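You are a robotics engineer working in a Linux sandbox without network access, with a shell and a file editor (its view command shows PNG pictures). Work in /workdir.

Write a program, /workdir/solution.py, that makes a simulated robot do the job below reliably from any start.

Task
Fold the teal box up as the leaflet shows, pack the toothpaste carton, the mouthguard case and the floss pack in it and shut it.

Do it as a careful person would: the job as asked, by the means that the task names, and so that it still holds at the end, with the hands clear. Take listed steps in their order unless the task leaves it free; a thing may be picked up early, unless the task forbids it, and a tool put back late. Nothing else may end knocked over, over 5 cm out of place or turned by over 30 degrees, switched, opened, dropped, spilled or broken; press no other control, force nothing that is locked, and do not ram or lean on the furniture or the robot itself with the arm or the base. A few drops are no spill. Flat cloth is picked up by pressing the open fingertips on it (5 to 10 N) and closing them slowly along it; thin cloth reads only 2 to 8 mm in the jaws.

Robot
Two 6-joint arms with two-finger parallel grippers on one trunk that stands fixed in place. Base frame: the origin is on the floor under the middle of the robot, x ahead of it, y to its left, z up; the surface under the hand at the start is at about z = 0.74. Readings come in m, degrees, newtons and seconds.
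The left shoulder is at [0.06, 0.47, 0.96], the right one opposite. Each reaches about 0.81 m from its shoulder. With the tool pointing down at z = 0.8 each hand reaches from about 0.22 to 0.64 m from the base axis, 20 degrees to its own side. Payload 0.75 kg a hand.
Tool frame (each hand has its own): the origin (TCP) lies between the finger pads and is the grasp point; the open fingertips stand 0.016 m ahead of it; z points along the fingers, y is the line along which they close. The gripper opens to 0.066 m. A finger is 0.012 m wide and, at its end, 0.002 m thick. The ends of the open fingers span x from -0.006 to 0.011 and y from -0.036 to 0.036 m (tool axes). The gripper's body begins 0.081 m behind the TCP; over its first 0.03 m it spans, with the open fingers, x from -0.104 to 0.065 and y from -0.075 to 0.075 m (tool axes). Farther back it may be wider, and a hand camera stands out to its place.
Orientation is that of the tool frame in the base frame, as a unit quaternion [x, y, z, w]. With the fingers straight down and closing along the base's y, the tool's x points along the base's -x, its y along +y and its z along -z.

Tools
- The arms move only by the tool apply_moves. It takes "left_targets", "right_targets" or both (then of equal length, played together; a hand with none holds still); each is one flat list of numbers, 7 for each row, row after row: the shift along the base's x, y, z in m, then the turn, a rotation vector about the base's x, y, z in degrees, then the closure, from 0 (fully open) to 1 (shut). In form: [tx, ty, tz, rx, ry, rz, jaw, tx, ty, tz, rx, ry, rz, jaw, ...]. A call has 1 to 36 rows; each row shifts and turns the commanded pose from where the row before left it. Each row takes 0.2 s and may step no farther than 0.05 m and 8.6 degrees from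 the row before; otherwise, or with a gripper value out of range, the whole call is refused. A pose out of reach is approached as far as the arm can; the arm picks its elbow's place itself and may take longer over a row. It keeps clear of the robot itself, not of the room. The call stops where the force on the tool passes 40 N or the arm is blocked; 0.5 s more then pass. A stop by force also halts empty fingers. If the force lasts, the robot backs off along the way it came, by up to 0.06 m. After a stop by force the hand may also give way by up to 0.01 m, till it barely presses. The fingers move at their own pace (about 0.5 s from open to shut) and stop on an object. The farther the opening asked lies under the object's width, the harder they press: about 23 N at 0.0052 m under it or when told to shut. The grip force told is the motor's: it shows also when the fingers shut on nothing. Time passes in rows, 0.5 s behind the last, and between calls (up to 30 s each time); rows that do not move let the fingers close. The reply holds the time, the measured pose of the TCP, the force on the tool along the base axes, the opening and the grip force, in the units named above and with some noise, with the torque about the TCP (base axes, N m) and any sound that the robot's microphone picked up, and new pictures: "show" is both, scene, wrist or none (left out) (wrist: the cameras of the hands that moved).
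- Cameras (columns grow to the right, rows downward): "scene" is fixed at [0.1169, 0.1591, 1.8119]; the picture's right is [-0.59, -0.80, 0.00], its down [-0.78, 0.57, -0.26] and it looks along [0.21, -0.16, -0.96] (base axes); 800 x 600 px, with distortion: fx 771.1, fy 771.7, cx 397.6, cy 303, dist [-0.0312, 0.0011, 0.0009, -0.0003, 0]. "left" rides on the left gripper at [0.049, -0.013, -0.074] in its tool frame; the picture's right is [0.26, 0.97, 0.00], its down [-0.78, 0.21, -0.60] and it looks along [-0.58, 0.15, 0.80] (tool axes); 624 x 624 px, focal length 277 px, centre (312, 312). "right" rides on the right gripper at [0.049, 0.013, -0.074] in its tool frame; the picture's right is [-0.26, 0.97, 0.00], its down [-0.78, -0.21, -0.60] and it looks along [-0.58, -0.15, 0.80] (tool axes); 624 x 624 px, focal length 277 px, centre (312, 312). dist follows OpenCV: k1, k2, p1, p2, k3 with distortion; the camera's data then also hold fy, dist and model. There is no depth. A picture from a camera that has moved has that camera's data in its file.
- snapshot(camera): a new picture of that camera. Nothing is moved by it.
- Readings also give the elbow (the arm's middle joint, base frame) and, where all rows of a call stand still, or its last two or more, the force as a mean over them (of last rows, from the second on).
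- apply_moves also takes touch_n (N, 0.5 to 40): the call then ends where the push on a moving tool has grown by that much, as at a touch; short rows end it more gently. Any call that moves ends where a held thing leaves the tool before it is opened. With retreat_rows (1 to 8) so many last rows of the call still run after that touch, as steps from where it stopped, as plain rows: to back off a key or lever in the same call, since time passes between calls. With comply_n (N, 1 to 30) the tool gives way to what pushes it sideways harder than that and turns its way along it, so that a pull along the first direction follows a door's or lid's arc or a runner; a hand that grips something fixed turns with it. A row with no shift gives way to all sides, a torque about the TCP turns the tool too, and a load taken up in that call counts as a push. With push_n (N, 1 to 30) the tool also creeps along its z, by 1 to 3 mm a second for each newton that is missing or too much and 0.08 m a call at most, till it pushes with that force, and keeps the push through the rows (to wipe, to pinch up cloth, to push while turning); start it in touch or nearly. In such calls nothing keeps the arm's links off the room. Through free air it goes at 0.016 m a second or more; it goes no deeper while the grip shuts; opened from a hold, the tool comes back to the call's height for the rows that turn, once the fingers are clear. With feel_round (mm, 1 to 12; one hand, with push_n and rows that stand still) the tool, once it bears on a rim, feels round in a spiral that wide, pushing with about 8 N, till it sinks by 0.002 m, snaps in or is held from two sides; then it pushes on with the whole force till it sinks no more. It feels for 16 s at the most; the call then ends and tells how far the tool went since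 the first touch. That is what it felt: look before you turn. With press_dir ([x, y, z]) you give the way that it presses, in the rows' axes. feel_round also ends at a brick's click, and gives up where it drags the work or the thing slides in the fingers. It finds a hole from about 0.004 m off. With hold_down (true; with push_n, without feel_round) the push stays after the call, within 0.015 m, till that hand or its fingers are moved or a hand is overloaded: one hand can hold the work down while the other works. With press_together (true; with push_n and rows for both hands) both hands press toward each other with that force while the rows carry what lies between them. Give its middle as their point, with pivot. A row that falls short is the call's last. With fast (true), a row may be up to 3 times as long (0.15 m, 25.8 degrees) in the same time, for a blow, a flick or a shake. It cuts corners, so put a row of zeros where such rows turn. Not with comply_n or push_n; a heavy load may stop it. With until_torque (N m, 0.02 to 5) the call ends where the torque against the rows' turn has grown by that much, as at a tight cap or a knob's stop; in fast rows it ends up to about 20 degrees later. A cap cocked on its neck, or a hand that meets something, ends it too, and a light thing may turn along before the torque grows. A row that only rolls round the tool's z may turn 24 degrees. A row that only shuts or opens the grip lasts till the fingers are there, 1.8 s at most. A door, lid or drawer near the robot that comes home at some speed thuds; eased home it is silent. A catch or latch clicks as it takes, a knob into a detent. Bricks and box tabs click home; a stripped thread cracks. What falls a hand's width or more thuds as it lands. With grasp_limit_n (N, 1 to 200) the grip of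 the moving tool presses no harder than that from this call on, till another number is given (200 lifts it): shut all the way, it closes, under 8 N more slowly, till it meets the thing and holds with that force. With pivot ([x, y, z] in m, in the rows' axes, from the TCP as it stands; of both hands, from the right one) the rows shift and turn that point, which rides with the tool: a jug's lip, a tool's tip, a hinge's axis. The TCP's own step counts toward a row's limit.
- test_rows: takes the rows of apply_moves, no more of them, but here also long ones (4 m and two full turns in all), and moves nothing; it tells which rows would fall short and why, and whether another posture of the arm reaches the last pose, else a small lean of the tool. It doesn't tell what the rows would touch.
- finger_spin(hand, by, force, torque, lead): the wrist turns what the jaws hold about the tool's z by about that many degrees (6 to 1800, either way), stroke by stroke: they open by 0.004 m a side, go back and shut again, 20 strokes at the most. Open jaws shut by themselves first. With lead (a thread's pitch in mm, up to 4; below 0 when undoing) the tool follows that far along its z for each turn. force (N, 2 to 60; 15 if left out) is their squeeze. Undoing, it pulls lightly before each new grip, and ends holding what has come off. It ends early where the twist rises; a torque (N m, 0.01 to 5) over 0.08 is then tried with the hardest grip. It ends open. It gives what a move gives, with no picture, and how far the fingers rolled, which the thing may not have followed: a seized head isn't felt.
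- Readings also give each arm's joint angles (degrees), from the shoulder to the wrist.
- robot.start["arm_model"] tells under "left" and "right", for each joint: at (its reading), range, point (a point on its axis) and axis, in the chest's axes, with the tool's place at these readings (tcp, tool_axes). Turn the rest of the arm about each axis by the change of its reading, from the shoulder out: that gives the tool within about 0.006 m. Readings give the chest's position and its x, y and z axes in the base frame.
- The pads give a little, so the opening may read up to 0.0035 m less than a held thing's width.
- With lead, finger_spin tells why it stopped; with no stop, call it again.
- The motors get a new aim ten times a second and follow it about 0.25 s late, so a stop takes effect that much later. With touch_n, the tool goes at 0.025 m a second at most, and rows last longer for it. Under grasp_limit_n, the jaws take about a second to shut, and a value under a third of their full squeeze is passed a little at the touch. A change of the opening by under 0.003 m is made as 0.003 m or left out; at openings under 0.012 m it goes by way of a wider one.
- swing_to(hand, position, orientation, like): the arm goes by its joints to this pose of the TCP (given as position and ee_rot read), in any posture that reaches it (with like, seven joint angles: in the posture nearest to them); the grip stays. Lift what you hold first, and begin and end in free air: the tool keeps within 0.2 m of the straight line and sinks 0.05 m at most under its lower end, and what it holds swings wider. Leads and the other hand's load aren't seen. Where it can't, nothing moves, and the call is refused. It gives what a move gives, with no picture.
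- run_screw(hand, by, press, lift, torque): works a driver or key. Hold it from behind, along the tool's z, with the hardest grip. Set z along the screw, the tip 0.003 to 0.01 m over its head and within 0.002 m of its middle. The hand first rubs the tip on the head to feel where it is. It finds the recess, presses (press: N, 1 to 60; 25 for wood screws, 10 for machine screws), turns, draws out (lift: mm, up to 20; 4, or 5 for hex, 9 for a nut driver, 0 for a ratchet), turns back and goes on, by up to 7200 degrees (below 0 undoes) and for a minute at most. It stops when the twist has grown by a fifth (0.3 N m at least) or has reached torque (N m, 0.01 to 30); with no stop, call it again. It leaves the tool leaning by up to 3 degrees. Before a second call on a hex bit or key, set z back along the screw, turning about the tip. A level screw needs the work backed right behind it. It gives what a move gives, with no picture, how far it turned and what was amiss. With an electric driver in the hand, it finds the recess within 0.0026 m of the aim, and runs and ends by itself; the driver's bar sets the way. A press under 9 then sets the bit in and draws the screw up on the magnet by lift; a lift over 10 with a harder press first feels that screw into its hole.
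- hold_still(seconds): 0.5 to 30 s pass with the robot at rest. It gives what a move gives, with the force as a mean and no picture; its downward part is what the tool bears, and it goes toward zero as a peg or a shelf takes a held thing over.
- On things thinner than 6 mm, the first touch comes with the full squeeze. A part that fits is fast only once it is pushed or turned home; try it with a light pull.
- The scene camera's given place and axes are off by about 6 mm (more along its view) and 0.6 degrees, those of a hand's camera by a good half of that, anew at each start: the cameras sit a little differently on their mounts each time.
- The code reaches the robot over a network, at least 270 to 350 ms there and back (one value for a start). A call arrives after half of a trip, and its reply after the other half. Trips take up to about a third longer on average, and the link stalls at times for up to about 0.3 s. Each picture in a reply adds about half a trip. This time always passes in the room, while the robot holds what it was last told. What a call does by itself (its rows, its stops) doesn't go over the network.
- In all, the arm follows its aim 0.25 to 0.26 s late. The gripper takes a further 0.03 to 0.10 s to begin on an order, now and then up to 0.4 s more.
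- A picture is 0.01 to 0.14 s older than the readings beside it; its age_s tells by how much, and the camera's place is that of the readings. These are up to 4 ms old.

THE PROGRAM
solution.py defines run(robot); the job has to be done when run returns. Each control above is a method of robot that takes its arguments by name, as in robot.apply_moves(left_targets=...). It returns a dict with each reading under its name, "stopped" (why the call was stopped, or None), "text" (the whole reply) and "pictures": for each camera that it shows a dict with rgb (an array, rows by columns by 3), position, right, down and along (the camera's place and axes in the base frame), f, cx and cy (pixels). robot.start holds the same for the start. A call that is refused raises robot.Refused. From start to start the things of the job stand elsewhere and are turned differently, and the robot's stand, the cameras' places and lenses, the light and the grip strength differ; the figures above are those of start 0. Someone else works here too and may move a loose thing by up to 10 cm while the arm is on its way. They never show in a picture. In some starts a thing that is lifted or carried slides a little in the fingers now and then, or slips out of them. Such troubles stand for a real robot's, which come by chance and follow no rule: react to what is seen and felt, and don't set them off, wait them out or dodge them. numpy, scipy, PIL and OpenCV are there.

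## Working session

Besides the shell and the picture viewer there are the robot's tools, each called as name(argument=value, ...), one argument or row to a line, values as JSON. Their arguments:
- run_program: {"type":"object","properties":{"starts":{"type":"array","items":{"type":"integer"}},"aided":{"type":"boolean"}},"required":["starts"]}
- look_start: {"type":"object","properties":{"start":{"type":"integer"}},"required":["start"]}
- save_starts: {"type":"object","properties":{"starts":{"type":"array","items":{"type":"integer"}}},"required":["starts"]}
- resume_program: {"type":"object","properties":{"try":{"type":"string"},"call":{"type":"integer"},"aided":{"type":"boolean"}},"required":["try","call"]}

Start 0 reads:
time_s: 0.0
left_position: [0.331, 0.1257, 1.0046]
left_ee_rot: [-0.001, 1.0, 0.004, -0.004]
left_contact_force: [-0.2, -0.6, -0.2]
left_moment: [-0.04, -0.02, 0.05]
left_grip_width: 0.066
left_finger_force: 0.1
left_joint angles: [51.8, 16.3, 0.0, 78.8, 0.0, 85.5, 51.8]
left_elbow: [0.147, 0.3591, 1.231]
right_position: [0.4431, -0.2582, 0.99]
right_ee_rot: [-0.001, 1.0, -0.003, -0.004]
right_contact_force: [1.4, 0.3, -0.4]
right_moment: [-0.02, 0.02, -0.07]
right_grip_width: 0.066
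right_finger_force: 0.1
right_joint angles: [29.0, 16.6, 0.0, 81.3, -0.1, 82.8, 28.9]
right_elbow: [0.1848, -0.401, 1.2309]
chest position: [-0.0002, 0.0, 0.96]
chest axes: [[1.0, 0.0, 0.0], [0.0, 1.0, 0.0], [0.0, 0.0, 1.0]]
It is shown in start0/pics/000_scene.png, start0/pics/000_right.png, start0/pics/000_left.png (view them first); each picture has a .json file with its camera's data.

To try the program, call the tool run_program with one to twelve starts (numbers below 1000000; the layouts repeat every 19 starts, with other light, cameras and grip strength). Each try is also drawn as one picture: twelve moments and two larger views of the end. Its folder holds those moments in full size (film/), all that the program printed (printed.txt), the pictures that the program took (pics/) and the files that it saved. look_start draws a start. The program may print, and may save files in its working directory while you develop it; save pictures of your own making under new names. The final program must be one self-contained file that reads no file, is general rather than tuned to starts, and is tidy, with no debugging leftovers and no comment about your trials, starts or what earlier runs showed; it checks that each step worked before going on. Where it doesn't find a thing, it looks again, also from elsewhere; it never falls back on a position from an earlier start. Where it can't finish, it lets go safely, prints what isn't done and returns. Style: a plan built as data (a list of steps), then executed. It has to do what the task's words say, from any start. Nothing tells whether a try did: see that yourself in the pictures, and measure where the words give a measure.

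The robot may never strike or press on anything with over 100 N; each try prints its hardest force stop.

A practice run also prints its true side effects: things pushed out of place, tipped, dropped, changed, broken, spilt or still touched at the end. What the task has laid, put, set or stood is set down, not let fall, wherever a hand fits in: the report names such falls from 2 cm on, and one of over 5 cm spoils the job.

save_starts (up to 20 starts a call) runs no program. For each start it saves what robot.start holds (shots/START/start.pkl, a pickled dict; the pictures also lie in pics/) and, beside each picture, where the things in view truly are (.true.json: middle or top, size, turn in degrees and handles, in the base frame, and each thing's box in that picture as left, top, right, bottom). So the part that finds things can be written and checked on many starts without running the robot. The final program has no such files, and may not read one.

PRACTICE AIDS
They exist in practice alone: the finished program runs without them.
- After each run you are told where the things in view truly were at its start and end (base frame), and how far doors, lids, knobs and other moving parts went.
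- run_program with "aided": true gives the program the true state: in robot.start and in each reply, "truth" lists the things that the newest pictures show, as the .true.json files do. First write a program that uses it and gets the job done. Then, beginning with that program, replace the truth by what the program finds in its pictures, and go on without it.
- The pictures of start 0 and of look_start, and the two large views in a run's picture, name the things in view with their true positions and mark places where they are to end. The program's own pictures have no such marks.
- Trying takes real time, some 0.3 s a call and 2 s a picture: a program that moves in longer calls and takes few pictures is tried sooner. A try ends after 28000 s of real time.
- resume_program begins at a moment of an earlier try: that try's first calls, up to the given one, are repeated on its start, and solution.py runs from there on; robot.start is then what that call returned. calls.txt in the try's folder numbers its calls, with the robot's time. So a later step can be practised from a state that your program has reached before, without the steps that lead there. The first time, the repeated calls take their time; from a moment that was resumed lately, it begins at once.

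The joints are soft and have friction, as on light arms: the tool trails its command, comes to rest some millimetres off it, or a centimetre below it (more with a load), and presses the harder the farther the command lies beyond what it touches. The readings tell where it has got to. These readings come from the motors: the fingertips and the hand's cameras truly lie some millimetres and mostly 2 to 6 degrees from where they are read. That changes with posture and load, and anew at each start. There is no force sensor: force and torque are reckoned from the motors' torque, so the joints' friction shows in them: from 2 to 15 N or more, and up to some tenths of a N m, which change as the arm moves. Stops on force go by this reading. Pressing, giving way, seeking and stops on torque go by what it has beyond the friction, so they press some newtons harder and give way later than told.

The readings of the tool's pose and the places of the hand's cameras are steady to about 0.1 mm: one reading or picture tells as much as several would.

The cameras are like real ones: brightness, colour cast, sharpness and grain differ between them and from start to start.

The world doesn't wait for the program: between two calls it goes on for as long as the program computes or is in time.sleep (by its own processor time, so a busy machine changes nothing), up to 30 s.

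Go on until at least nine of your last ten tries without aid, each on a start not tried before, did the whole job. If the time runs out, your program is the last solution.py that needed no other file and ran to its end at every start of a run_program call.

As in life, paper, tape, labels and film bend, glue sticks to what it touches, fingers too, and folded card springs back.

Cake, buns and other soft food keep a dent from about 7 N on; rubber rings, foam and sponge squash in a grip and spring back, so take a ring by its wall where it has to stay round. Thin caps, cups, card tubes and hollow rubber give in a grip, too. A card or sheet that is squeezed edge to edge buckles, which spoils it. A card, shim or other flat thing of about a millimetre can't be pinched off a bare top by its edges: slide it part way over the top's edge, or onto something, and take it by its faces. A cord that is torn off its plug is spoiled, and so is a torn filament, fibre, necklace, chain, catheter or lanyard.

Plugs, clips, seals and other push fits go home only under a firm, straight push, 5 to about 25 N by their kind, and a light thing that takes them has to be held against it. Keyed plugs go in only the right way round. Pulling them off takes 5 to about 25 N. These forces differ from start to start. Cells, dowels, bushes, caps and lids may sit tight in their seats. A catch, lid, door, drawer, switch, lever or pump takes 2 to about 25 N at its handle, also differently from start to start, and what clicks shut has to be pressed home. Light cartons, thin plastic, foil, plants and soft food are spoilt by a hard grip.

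```bash
cd /workdir; ls -laR . | head -50; for f in start0/pics/*.json; do echo $f; cat $f; echo; done; nproc; free -g
```

```text
.:
total 16
drwxr-xr-x  4 agent agent 4096 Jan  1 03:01 .
drwxr-xr-x 22 root  root  4096 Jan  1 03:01 ..
drwxr-xr-x  2 agent agent 4096 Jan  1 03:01 pics
drwxr-xr-x  3 agent agent 4096 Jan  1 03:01 start0

./pics:
total 8
drwxr-xr-x 2 agent agent 4096 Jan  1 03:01 .
drwxr-xr-x 4 agent agent 4096 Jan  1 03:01 ..

./start0:
total 12
drwxr-xr-x 3 agent agent 4096 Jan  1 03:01 .
drwxr-xr-x 4 agent agent 4096 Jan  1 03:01 ..
drwxr-xr-x 2 agent agent 4096 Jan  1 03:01 pics

./start0/pics:
total 1780
drwxr-xr-x 2 agent agent   4096 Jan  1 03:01 .
drwxr-xr-x 3 agent agent   4096 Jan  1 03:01 ..
-rw-r--r-- 1 agent agent    198 Jan  1  1970 000_left.json
-rw-r--r-- 1 agent agent 557975 Jan  1  1970 000_left.png
-rw-r--r-- 1 agent agent    197 Jan  1  1970 000_right.json
-rw-r--r-- 1 agent agent 541937 Jan  1  1970 000_right.png
-rw-r--r-- 1 agent agent    278 Jan  1  1970 000_scene.json
-rw-r--r-- 1 agent agent 693163 Jan  1  1970 000_scene.png
start0/pics/000_left.json
{"position": [0.2808, 0.1124, 1.0786], "right": [-0.2563, 0.9666, 0.0084], "down": [0.7802, 0.2017, 0.5921], "along": [0.5706, 0.1583, -0.8058], "f": 276.6, "cx": 312.0, "cy": 312.0, "age_s": 0.048}
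start0/pics/000_right.json
{"position": [0.3948, -0.2466, 1.0652], "right": [0.2553, 0.9668, -0.0104], "down": [0.7817, -0.2, 0.5908], "along": [0.5691, -0.159, -0.8068], "f": 276.6, "cx": 312.0, "cy": 312.0, "age_s": 0.034}
start0/pics/000_scene.json
{"position": [0.1169, 0.1591, 1.8119], "right": [-0.5941, -0.8044, 0.0], "down": [-0.7757, 0.5729, -0.2649], "along": [0.2131, -0.1574, -0.9643], "f": 771.1, "cx": 397.6, "cy": 303.0, "fy": 771.7, "dist": [-0.0312, 0.0011, 0.0009, -0.0003, 0], "model": "radial", "age_s": 0.116}
2
               total        used        free      shared  buff/cache   available
Mem:               3           0           3           0           0           3
Swap:              0           0           0
```

View /workdir/start0/pics/000_scene.png

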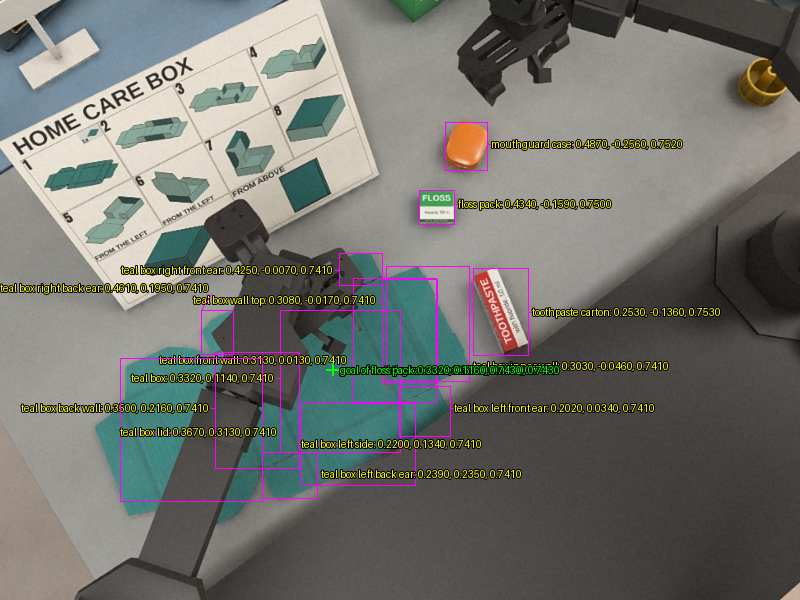

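View /workdir/start0/pics/000_right.png

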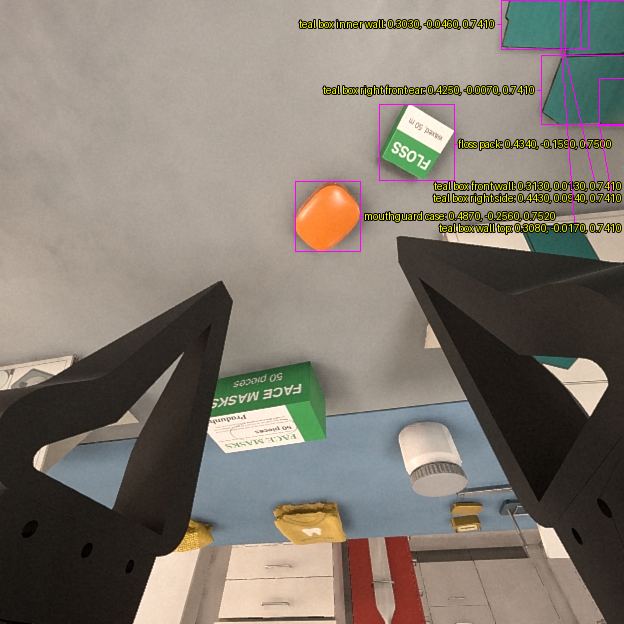

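View /workdir/start0/pics/000_left.png

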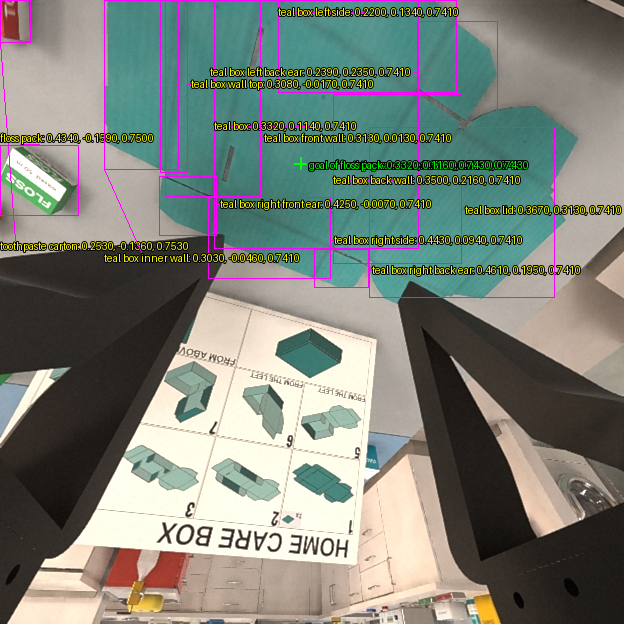

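save_starts(
  starts=[0,1,2,3,4,5,6,7,8,9,10,11,12,13,14,15,16,17,18],
)

```text
shots/0: start.pkl, pics/000_scene.true.json, pics/000_right.true.json, pics/000_left.true.json
shots/1: start.pkl, pics/000_scene.true.json, pics/000_right.true.json, pics/000_left.true.json
shots/2: start.pkl, pics/000_scene.true.json, pics/000_right.true.json, pics/000_left.true.json
shots/3: start.pkl, pics/000_scene.true.json, pics/000_right.true.json, pics/000_left.true.json
shots/4: start.pkl, pics/000_scene.true.json, pics/000_right.true.json, pics/000_left.true.json
shots/5: start.pkl, pics/000_scene.true.json, pics/000_right.true.json, pics/000_left.true.json
shots/6: start.pkl, pics/000_scene.true.json, pics/000_right.true.json, pics/000_left.true.json
shots/7: start.pkl, pics/000_scene.true.json, pics/000_right.true.json, pics/000_left.true.json
shots/8: start.pkl, pics/000_scene.true.json, pics/000_right.true.json, pics/000_left.true.json
shots/9: start.pkl, pics/000_scene.true.json, pics/000_right.true.json, pics/000_left.true.json
shots/10: start.pkl, pics/000_scene.true.json, pics/000_right.true.json, pics/000_left.true.json
shots/11: start.pkl, pics/000_scene.true.json, pics/000_right.true.json, pics/000_left.true.json
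shots/12: start.pkl, pics/000_scene.true.json, pics/000_right.true.json, pics/000_left.true.json
shots/13: start.pkl, pics/000_scene.true.json, pics/000_right.true.json, pics/000_left.true.json
shots/14: start.pkl, pics/000_scene.true.json, pics/000_right.true.json, pics/000_left.true.json
shots/15: start.pkl, pics/000_scene.true.json, pics/000_right.true.json, pics/000_left.true.json
shots/16: start.pkl, pics/000_scene.true.json, pics/000_right.true.json, pics/000_left.true.json
shots/17: start.pkl, pics/000_scene.true.json, pics/000_right.true.json, pics/000_left.true.json
shots/18: start.pkl, pics/000_scene.true.json, pics/000_right.true.json, pics/000_left.true.json
```

```bash
cd /workdir; ls shots/0 shots/0/pics; cat shots/0/pics/000_scene.true.json; python3 -c "
import pickle
d=pickle.load(open('shots/0/start.pkl','rb'))
for k,v in d.items():
    if k!='pictures': print(k, repr(v))
for k,v in d['pictures'].items(): print(k,{a:(b if a!='rgb' else b.shape) for a,b in v.items()})
"; pip list 2>/dev/null
```

```text
shots/0:
pics
start.pkl

shots/0/pics:
000_left.json
000_left.png
000_left.true.json
000_right.json
000_right.png
000_right.true.json
000_scene.json
000_scene.png
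000_scene.true.json
{"time_s": 0.0, "things": [{"name": "teal box", "centre": [0.332, 0.114, 0.741], "size": [0.173, 0.153, 0.003], "yaw": -10.0, "tilt": 0, "foot_top_z": [0.74, 0.743], "box": [280, 310, 400, 452]}, {"name": "toothpaste carton", "centre": [0.253, -0.136, 0.753], "size": [0.118, 0.034, 0.027], "yaw": -16.0, "tilt": 0, "foot_top_z": [0.74, 0.767], "box": [473, 268, 528, 355]}, {"name": "teal box inside", "top": [0.332, 0.116, 0.743], "size": [0.146, 0.116], "yaw": -10.0}, {"name": "mouthguard case", "centre": [0.487, -0.256, 0.752], "size": [0.07, 0.056, 0.025], "yaw": 124.0, "tilt": 0, "foot_top_z": [0.74, 0.765], "box": [445, 122, 487, 170]}, {"name": "floss pack", "centre": [0.434, -0.159, 0.75], "size": [0.05, 0.046, 0.02], "yaw": -126.0, "tilt": 0, "foot_top_z": [0.74, 0.76], "box": [419, 190, 454, 224]}, {"name": "teal box back wall", "centre": [0.35, 0.216, 0.741], "moves": "turns", "axis": [0.98, -0.18, 0.0], "pivot": [0.345, 0.19, 0.741], "now": -0.0, "shut_open": [90.0, 0.0], "box": [215, 352, 299, 468]}, {"name": "teal box front wall", "centre": [0.313, 0.013, 0.741], "moves": "turns", "axis": [-0.98, 0.18, 0.0], "pivot": [0.318, 0.039, 0.741], "now": -0.0, "shut_open": [90.0, 0.0], "box": [353, 278, 436, 402]}, {"name": "teal box left side", "centre": [0.22, 0.134, 0.741], "moves": "turns", "axis": [0.18, 0.98, 0.0], "pivot": [0.247, 0.13, 0.741], "now": -0.0, "shut_open": [90.0, 0.0], "box": [301, 403, 415, 485]}, {"name": "teal box right side", "centre": [0.443, 0.094, 0.741], "moves": "turns", "axis": [-0.18, -0.98, 0.0], "pivot": [0.417, 0.099, 0.741], "now": -0.0, "shut_open": [90.0, 0.0]}, {"name": "teal box wall top", "centre": [0.308, -0.017, 0.741], "moves": "turns", "axis": [-0.98, 0.18, 0.0], "pivot": [0.309, -0.013, 0.741], "now": -0.0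, "shut_open": [90.0, 0.0], "box": [382, 279, 437, 383]}, {"name": "teal box left back ear", "centre": [0.239, 0.235, 0.741], "handles": [[0.253, 0.256, 0.741]], "moves": "turns", "axis": [0.98, -0.18, 0.0], "pivot": [0.233, 0.207, 0.741], "now": 0.0, "shut_open": [90.0, 0.0], "box": [262, 452, 317, 498]}, {"name": "teal box right back ear", "centre": [0.461, 0.195, 0.741], "handles": [[0.461, 0.218, 0.741]], "moves": "turns", "axis": [0.98, -0.18, 0.0], "pivot": [0.457, 0.166, 0.741], "now": 0.0, "shut_open": [90.0, 0.0], "box": [201, 310, 233, 354]}, {"name": "teal box left front ear", "centre": [0.202, 0.034, 0.741], "handles": [[0.209, 0.009, 0.741]], "moves": "turns", "axis": [-0.98, 0.18, 0.0], "pivot": [0.207, 0.063, 0.741], "now": -0.0, "shut_open": [90.0, 0.0], "box": [399, 386, 450, 436]}, {"name": "teal box right front ear", "centre": [0.425, -0.007, 0.741], "handles": [[0.417, -0.028, 0.741]], "moves": "turns", "axis": [-0.98, 0.18, 0.0], "pivot": [0.431, 0.022, 0.741], "now": -0.0, "shut_open": [90.0, 0.0], "box": [339, 253, 382, 285]}, {"name": "teal box inner wall", "centre": [0.303, -0.046, 0.741], "handles": [[0.3, -0.063, 0.741]], "moves": "turns", "axis": [-0.98, 0.18, 0.0], "pivot": [0.308, -0.02, 0.741], "now": -0.0, "shut_open": [90.0, 0.0], "box": [386, 266, 469, 381]}, {"name": "teal box lid", "centre": [0.367, 0.313, 0.741], "moves": "turns", "axis": [0.98, -0.18, 0.0], "pivot": [0.355, 0.242, 0.741], "now": 0.0, "shut_open": [90.0, 0.0], "box": [120, 358, 262, 501]}]}stopped None
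text 'time_s: 0.0\nleft_position: [0.331, 0.1257, 1.0046]\nleft_ee_rot: [-0.001, 1.0, 0.004, -0.004]\nleft_contact_force: [-0.2, -0.6, -0.2]\nleft_moment: [-0.04, -0.02, 0.05]\nleft_grip_width: 0.066\nleft_finger_force: 0.1\nleft_joint angles: [51.8, 16.3, 0.0, 78.8, 0.0, 85.5, 51.8]\nleft_elbow: [0.147, 0.3591, 1.231]\nright_position: [0.4431, -0.2582, 0.99]\nright_ee_rot: [-0.001, 1.0, -0.003, -0.004]\nright_contact_force: [1.4, 0.3, -0.4]\nright_moment: [-0.02, 0.02, -0.07]\nright_grip_width: 0.066\nright_finger_force: 0.1\nright_joint angles: [29.0, 16.6, 0.0, 81.3, -0.1, 82.8, 28.9]\nright_elbow: [0.1848, -0.401, 1.2309]\nchest position: [-0.0002, 0.0, 0.96]\nchest axes: [[1.0, 0.0, 0.0], [0.0, 1.0, 0.0], [0.0, 0.0, 1.0]]'
time_s 0.0
left_position [0.331, 0.1257, 1.0046]
left_ee_rot [-0.001, 1.0, 0.004, -0.004]
left_contact_force [-0.2, -0.6, -0.2]
left_moment [-0.04, -0.02, 0.05]
left_grip_width 0.066
left_finger_force 0.1
left_joint angles [51.8, 16.3, 0.0, 78.8, 0.0, 85.5, 51.8]
left_elbow [0.147, 0.3591, 1.231]
right_position [0.4431, -0.2582, 0.99]
right_ee_rot [-0.001, 1.0, -0.003, -0.004]
right_contact_force [1.4, 0.3, -0.4]
right_moment [-0.02, 0.02, -0.07]
right_grip_width 0.066
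right_finger_force 0.1
right_joint angles [29.0, 16.6, 0.0, 81.3, -0.1, 82.8, 28.9]
right_elbow [0.1848, -0.401, 1.2309]
chest position [-0.0002, 0.0, 0.96]
chest axes [[1.0, 0.0, 0.0], [0.0, 1.0, 0.0], [0.0, 0.0, 1.0]]
arm_model {'left': {'at': [51.78, 16.29, 0.0, 78.85, 0.04, 85.49, 51.78], 'range': [[-175.0, 175.0], [-104.0, 70.0], [0.0, 0.0], [2.0, 178.0], [-175.0, 175.0], [-105.0, 126.0], [-175.0, 175.0]], 'point': [[0.06, 0.47, -0.048], [0.06, 0.47, 0.0], [0.06, 0.47, 0.0], [0.1474, 0.359, 0.2712], [0.2707, 0.2025, 0.2533], [0.3323, 0.1242, 0.2444], [0.3315, 0.1251, 0.1396]], 'axis': [[0.0, 0.0, -1.0], [0.7856, 0.6187, 0.0], [0.0, 0.0, 0.0], [0.7856, 0.6187, 0.0], [-0.6163, 0.7824, 0.0896], [0.7856, 0.6188, -0.0007], [0.0074, -0.0082, 0.9999]], 'slides': [False, False, False, False, False, False, False], 'tcp': [0.3309, 0.1259, 0.0446], 'tool_axes': [[-1.0, -0.001, 0.0066], [-0.0009, 1.0, 0.0082], [-0.0066, 0.0082, -0.9999]]}, 'right': {'at': [28.99, 16.58, 0.0, 81.26, -0.08, 82.82, 28.87], 'range': [[-175.0, 175.0], [-104.0, 70.0], [0.0, 0.0], [2.0, 178.0], [-175.0, 175.0], [-105.0, 126.0], [-175.0, 175.0]], 'point': [[0.06, -0.47, -0.0481], [0.06, -0.47, 0.0], [0.06, -0.47, 0.0], [0.1848, -0.4008, 0.2705], [0.3581, -0.3048, 0.2432], [0.4448, -0.2568, 0.2296], [0.4438, -0.2575, 0.1248]], 'axis': [[0.0, 0.0, 1.0], [-0.4846, 0.8747, 0.0], [0.0, 0.0, 0.0], [-0.4846, 0.8747, 0.0], [0.8665, 0.4801, -0.1365], [-0.4848, 0.8746, -0.0013], [-0.0094, -0.0068, -0.9999]], 'slides': [False, False, False, False, False, False, False], 'tcp': [0.443, -0.2582, 0.0299], 'tool_axes': [[-1.0, -0.0014, 0.0087], [-0.0015, 1.0, -0.0068], [-0.0086, -0.0068, -0.9999]]}}
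scene {'position': array([0.1169, 0.1591, 1.8119]), 'right': array([-0.5941, -0.8044,  0.    ]), 'down': array([-0.7757,  0.5729, -0.2649]), 'along': array([ 0.2131, -0.1574, -0.9643]), 'f': 771.1, 'cx': 397.6, 'cy': 303.0, 'fy': 771.7, 'dist': array([-0.0312,  0.0011,  0.0009, -0.0003,  0.    ]), 'model': 'radial', 'age_s': 0.116, 'rgb': (600, 800, 3)}
right {'position': array([ 0.3948, -0.2466,  1.0652]), 'right': array([ 0.2553,  0.9668, -0.0104]), 'down': array([ 0.7817, -0.2   ,  0.5908]), 'along': array([ 0.5691, -0.159 , -0.8068]), 'f': 276.6, 'cx': 312.0, 'cy': 312.0, 'age_s': 0.034, 'rgb': (624, 624, 3)}
left {'position': array([0.2808, 0.1124, 1.0786]), 'right': array([-0.2563,  0.9666,  0.0084]), 'down': array([0.7802, 0.2017, 0.5921]), 'along': array([ 0.5706,  0.1583, -0.8058]), 'f': 276.6, 'cx': 312.0, 'cy': 312.0, 'age_s': 0.048, 'rgb': (624, 624, 3)}
```

```bash
cd /workdir; python3 --version; python3 -c "
import numpy, scipy, cv2, PIL
print(numpy.__version__, scipy.__version__, cv2.__version__, PIL.__version__)
"; python3 -c "import mujoco" ; python3 -c "import matplotlib"; which gcc g++ cc
mkdir -p v; python3 -c "
import cv2, numpy as np
ims=[cv2.resize(cv2.imread(f'shots/{i}/pics/000_scene.png'),(533,400),interpolation=cv2.INTER_AREA) for i in range(19)]
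for i,im in enumerate(ims): cv2.putText(im,str(i),(5,25),0,1,(0,0,255),2)
ims.append(ims[0]*0)
cv2.imwrite('v/a.png',np.vstack([np.hstack(ims[i*3:i*3+3]) for i in range(3)]))
ims.append(ims[0]*0)
cv2.imwrite('v/b.png',np.vstack([np.hstack(ims[i*3:i*3+3]) for i in range(3,7)]))
"
python3 -c "
import json
for i in range(19):
    d=json.load(open(f'shots/{i}/pics/000_scene.true.json'))
    print(i)
    for t in d['things']:
        if 'size' in t: print('   ',t['name'],t.get('centre',t.get('top')),t['size'],t['yaw'])
"
```

```text
Python 3.13.15
2.3.5 1.16.1 4.12.0 12.3.0
0
    teal box [0.332, 0.114, 0.741] [0.173, 0.153, 0.003] -10.0
    toothpaste carton [0.253, -0.136, 0.753] [0.118, 0.034, 0.027] -16.0
    teal box inside [0.332, 0.116, 0.743] [0.146, 0.116] -10.0
    mouthguard case [0.487, -0.256, 0.752] [0.07, 0.056, 0.025] 124.0
    floss pack [0.434, -0.159, 0.75] [0.05, 0.046, 0.02] -126.0
1
    teal box [0.346, 0.132, 0.741] [0.173, 0.153, 0.003] -2.0
    toothpaste carton [0.464, -0.172, 0.753] [0.118, 0.034, 0.027] -1.0
    teal box inside [0.346, 0.134, 0.743] [0.146, 0.116] -2.0
    mouthguard case [0.338, -0.139, 0.752] [0.07, 0.056, 0.025] -31.0
    floss pack [0.526, -0.018, 0.75] [0.05, 0.046, 0.02] 177.0
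2
    teal box [0.325, 0.129, 0.741] [0.173, 0.153, 0.003] 12.0
    toothpaste carton [0.444, -0.095, 0.753] [0.118, 0.034, 0.027] -7.0
    teal box inside [0.325, 0.131, 0.743] [0.146, 0.116] 12.0
    mouthguard case [0.409, -0.198, 0.752] [0.07, 0.056, 0.025] 62.0
    floss pack [0.527, -0.234, 0.75] [0.05, 0.046, 0.02] -80.0
3
    teal box [0.433, 0.236, 0.741] [0.173, 0.153, 0.003] 6.0
    toothpaste carton [0.356, -0.007, 0.753] [0.118, 0.034, 0.027] -19.0
    teal box inside [0.433, 0.237, 0.743] [0.146, 0.116] 6.0
    mouthguard case [0.344, -0.103, 0.752] [0.07, 0.056, 0.025] -39.0
    floss pack [0.505, -0.03, 0.75] [0.05, 0.046, 0.02] 81.0
4
    teal box [0.382, 0.154, 0.741] [0.173, 0.153, 0.003] 28.0
    toothpaste carton [0.553, -0.021, 0.753] [0.118, 0.034, 0.027] 20.0
    teal box inside [0.381, 0.156, 0.743] [0.146, 0.116] 28.0
    mouthguard case [0.348, -0.224, 0.752] [0.07, 0.056, 0.025] -106.0
    floss pack [0.441, -0.207, 0.75] [0.05, 0.046, 0.02] -100.0
5
    teal box [0.314, 0.15, 0.741] [0.173, 0.153, 0.003] -32.0
    toothpaste carton [0.449, -0.31, 0.753] [0.118, 0.034, 0.027] 77.0
    teal box inside [0.315, 0.151, 0.743] [0.146, 0.116] -32.0
    mouthguard case [0.359, -0.168, 0.752] [0.07, 0.056, 0.025] -158.0
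    floss pack [0.453, -0.063, 0.75] [0.05, 0.046, 0.02] -114.0
6
    teal box [0.455, 0.322, 0.741] [0.173, 0.153, 0.003] -19.0
    toothpaste carton [0.379, 0.002, 0.753] [0.118, 0.034, 0.027] 25.0
    teal box inside [0.455, 0.323, 0.743] [0.146, 0.116] -19.0
    mouthguard case [0.233, -0.108, 0.752] [0.07, 0.056, 0.025] -64.0
    floss pack [0.497, 0.052, 0.75] [0.05, 0.046, 0.02] -82.0
7
    teal box [0.266, 0.201, 0.741] [0.173, 0.153, 0.003] 6.0
    toothpaste carton [0.293, -0.041, 0.753] [0.118, 0.034, 0.027] -143.0
    teal box inside [0.266, 0.202, 0.743] [0.146, 0.116] 6.0
    mouthguard case [0.416, -0.15, 0.752] [0.07, 0.056, 0.025] 56.0
    floss pack [0.503, -0.056, 0.75] [0.05, 0.046, 0.02] 111.0
8
    teal box [0.411, 0.144, 0.741] [0.173, 0.153, 0.003] -19.0
    toothpaste carton [0.632, -0.104, 0.753] [0.118, 0.034, 0.027] 74.0
    teal box inside [0.412, 0.146, 0.743] [0.146, 0.116] -19.0
    mouthguard case [0.542, -0.115, 0.752] [0.07, 0.056, 0.025] -80.0
    floss pack [0.464, -0.17, 0.75] [0.05, 0.046, 0.02] -86.0
    new sieve [0.35, -0.65, 0.766] [0.066, 0.066, 0.052] -90.0
9
    teal box [0.318, 0.246, 0.741] [0.173, 0.153, 0.003] -23.0
    toothpaste carton [0.321, -0.029, 0.753] [0.118, 0.034, 0.027] -113.0
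    teal box inside [0.319, 0.248, 0.743] [0.146, 0.116] -23.0
    mouthguard case [0.447, -0.091, 0.752] [0.07, 0.056, 0.025] -172.0
    floss pack [0.466, 0.067, 0.75] [0.05, 0.046, 0.02] -24.0
10
    teal box [0.292, 0.145, 0.741] [0.173, 0.153, 0.003] -13.0
    toothpaste carton [0.274, -0.094, 0.753] [0.118, 0.034, 0.027] -38.0
    teal box inside [0.293, 0.147, 0.743] [0.146, 0.116] -13.0
    mouthguard case [0.389, -0.179, 0.752] [0.07, 0.056, 0.025] -118.0
    floss pack [0.459, -0.059, 0.75] [0.05, 0.046, 0.02] 105.0
11
    teal box [0.355, 0.193, 0.741] [0.173, 0.153, 0.003] -10.0
    toothpaste carton [0.434, -0.107, 0.753] [0.118, 0.034, 0.027] 1.0
    teal box inside [0.355, 0.194, 0.743] [0.146, 0.116] -10.0
    mouthguard case [0.394, -0.281, 0.752] [0.07, 0.056, 0.025] -67.0
    floss pack [0.48, -0.013, 0.75] [0.05, 0.046, 0.02] -10.0
    leaflet [0.726, 0.071, 0.873] [0.42, 0.193, 0.265] -83.0
12
    teal box [0.291, 0.146, 0.741] [0.173, 0.153, 0.003] -8.0
    toothpaste carton [0.318, -0.112, 0.753] [0.118, 0.034, 0.027] -42.0
    teal box inside [0.291, 0.147, 0.743] [0.146, 0.116] -8.0
    mouthguard case [0.308, -0.273, 0.752] [0.07, 0.056, 0.025] 175.0
    floss pack [0.458, -0.119, 0.75] [0.05, 0.046, 0.02] 171.0
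13
    teal box [0.323, 0.225, 0.741] [0.173, 0.153, 0.003] 20.0
    toothpaste carton [0.364, -0.02, 0.753] [0.118, 0.034, 0.027] -157.0
    teal box inside [0.322, 0.226, 0.743] [0.146, 0.116] 20.0
    mouthguard case [0.397, -0.22, 0.752] [0.07, 0.056, 0.025] -10.0
    floss pack [0.503, -0.118, 0.75] [0.05, 0.046, 0.02] -171.0
14
    teal box [0.402, 0.191, 0.741] [0.173, 0.153, 0.003] 0.0
    toothpaste carton [0.314, -0.082, 0.753] [0.118, 0.034, 0.027] -24.0
    teal box inside [0.402, 0.193, 0.743] [0.146, 0.116] 0.0
    mouthguard case [0.494, -0.255, 0.752] [0.07, 0.056, 0.025] -143.0
    floss pack [0.492, -0.065, 0.75] [0.05, 0.046, 0.02] 40.0
15
    teal box [0.343, 0.145, 0.741] [0.173, 0.153, 0.003] -28.0
    toothpaste carton [0.272, -0.091, 0.753] [0.118, 0.034, 0.027] -45.0
    teal box inside [0.344, 0.146, 0.743] [0.146, 0.116] -28.0
    mouthguard case [0.534, -0.025, 0.752] [0.07, 0.056, 0.025] -107.0
    floss pack [0.491, -0.19, 0.75] [0.05, 0.046, 0.02] 154.0
16
    teal box [0.378, 0.224, 0.741] [0.173, 0.153, 0.003] -13.0
    toothpaste carton [0.513, -0.199, 0.753] [0.118, 0.034, 0.027] -40.0
    teal box inside [0.378, 0.226, 0.743] [0.146, 0.116] -13.0
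    mouthguard case [0.384, -0.248, 0.752] [0.07, 0.056, 0.025] 115.0
    floss pack [0.347, -0.098, 0.75] [0.05, 0.046, 0.02] 156.0
17
    teal box [0.3, 0.05, 0.741] [0.173, 0.153, 0.003] 7.0
    toothpaste carton [0.227, -0.228, 0.753] [0.118, 0.034, 0.027] 95.0
    teal box inside [0.3, 0.051, 0.743] [0.146, 0.116] 7.0
    mouthguard case [0.385, -0.273, 0.752] [0.07, 0.056, 0.025] -102.0
    floss pack [0.417, -0.183, 0.75] [0.05, 0.046, 0.02] -33.0
18
    teal box [0.373, 0.133, 0.741] [0.173, 0.153, 0.003] 9.0
    toothpaste carton [0.373, -0.138, 0.753] [0.118, 0.034, 0.027] 19.0
    teal box inside [0.373, 0.134, 0.743] [0.146, 0.116] 9.0
    mouthguard case [0.444, -0.232, 0.752] [0.07, 0.056, 0.025] 106.0
    floss pack [0.516, -0.096, 0.75] [0.05, 0.046, 0.02] -11.0Traceback (most recent call last):
  File "<string>", line 1, in <module>
    import matplotlib
ModuleNotFoundError: No module named 'matplotlib'
which: no gcc in (/usr/local/sbin:/usr/local/bin:/usr/sbin:/usr/bin:/sbin:/bin)
which: no g++ in (/usr/local/sbin:/usr/local/bin:/usr/sbin:/usr/bin:/sbin:/bin)
which: no cc in (/usr/local/sbin:/usr/local/bin:/usr/sbin:/usr/bin:/sbin:/bin)
```

View /workdir/v/a.png

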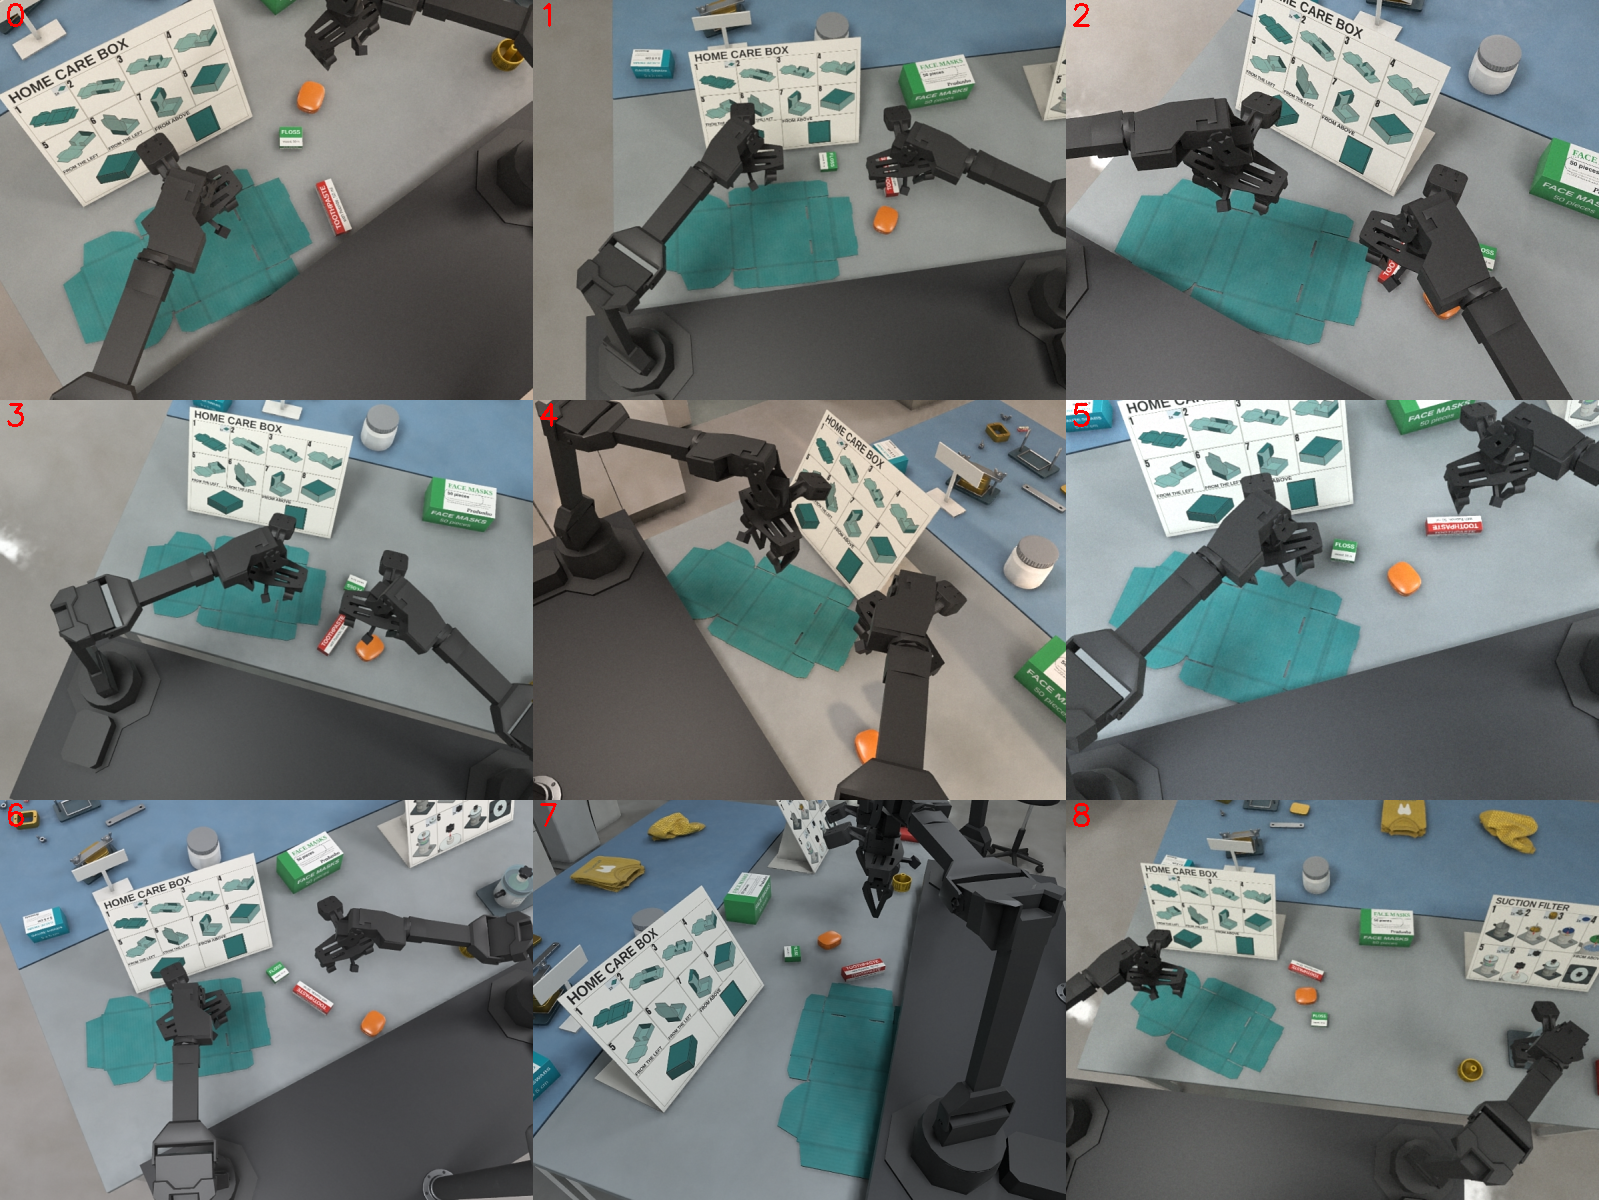

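View /workdir/v/b.png

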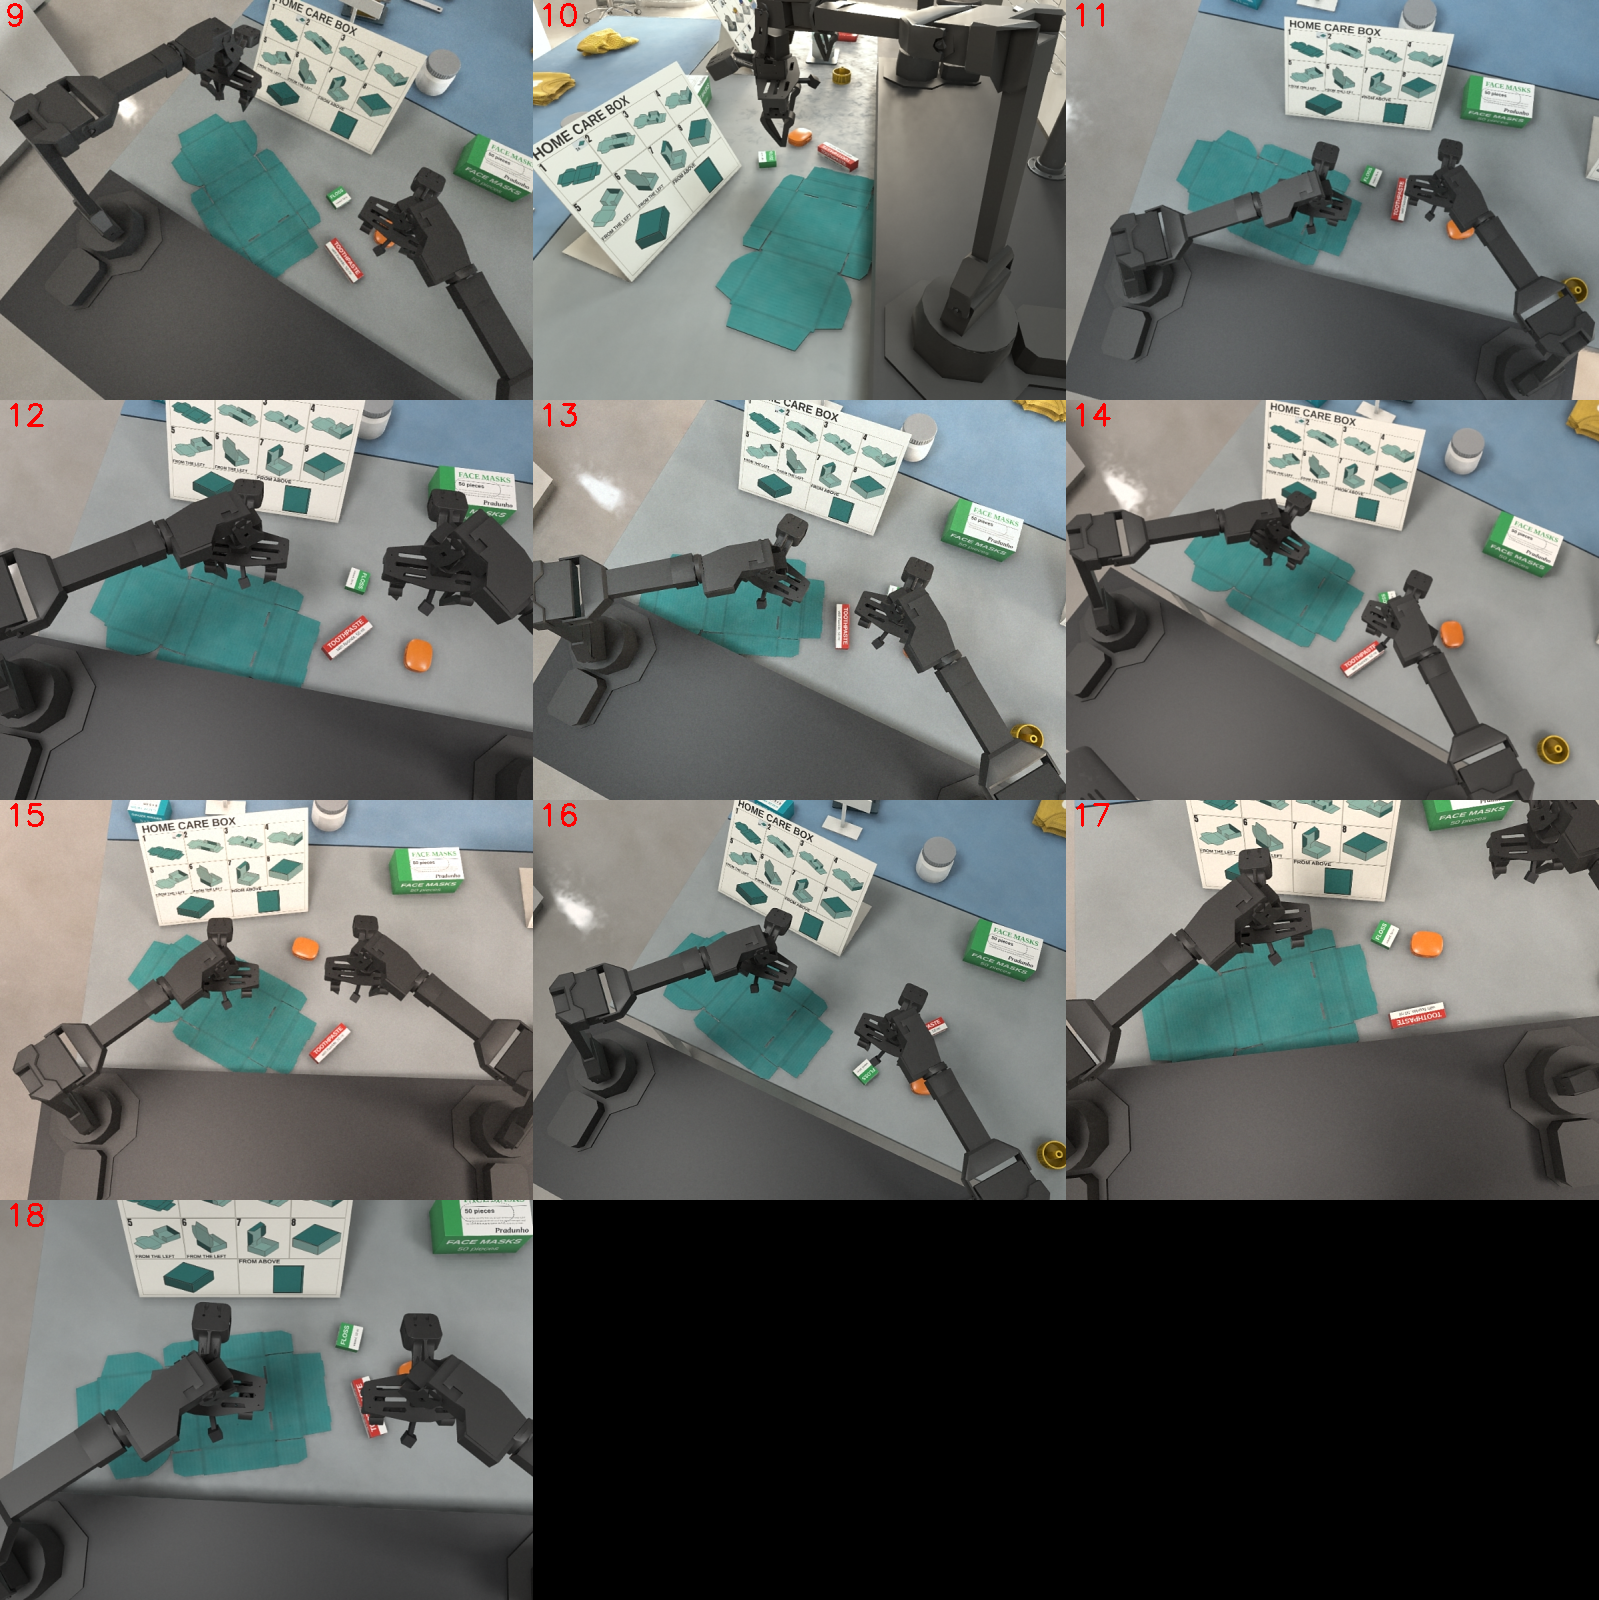

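```bash
cd /workdir; python3 -c "import mujoco; print(mujoco.__version__)"; python3 -c "
import cv2
im=cv2.imread('shots/0/pics/000_scene.png')[0:320,0:400]
cv2.imwrite('v/a.png',cv2.resize(im,None,fx=4,fy=4,interpolation=cv2.INTER_CUBIC))
im=cv2.imread('shots/4/pics/000_scene.png')[180:440,180:520]
cv2.imwrite('v/b.png',cv2.resize(im,None,fx=4,fy=4,interpolation=cv2.INTER_CUBIC))
"
```

```text
3.10.0
```

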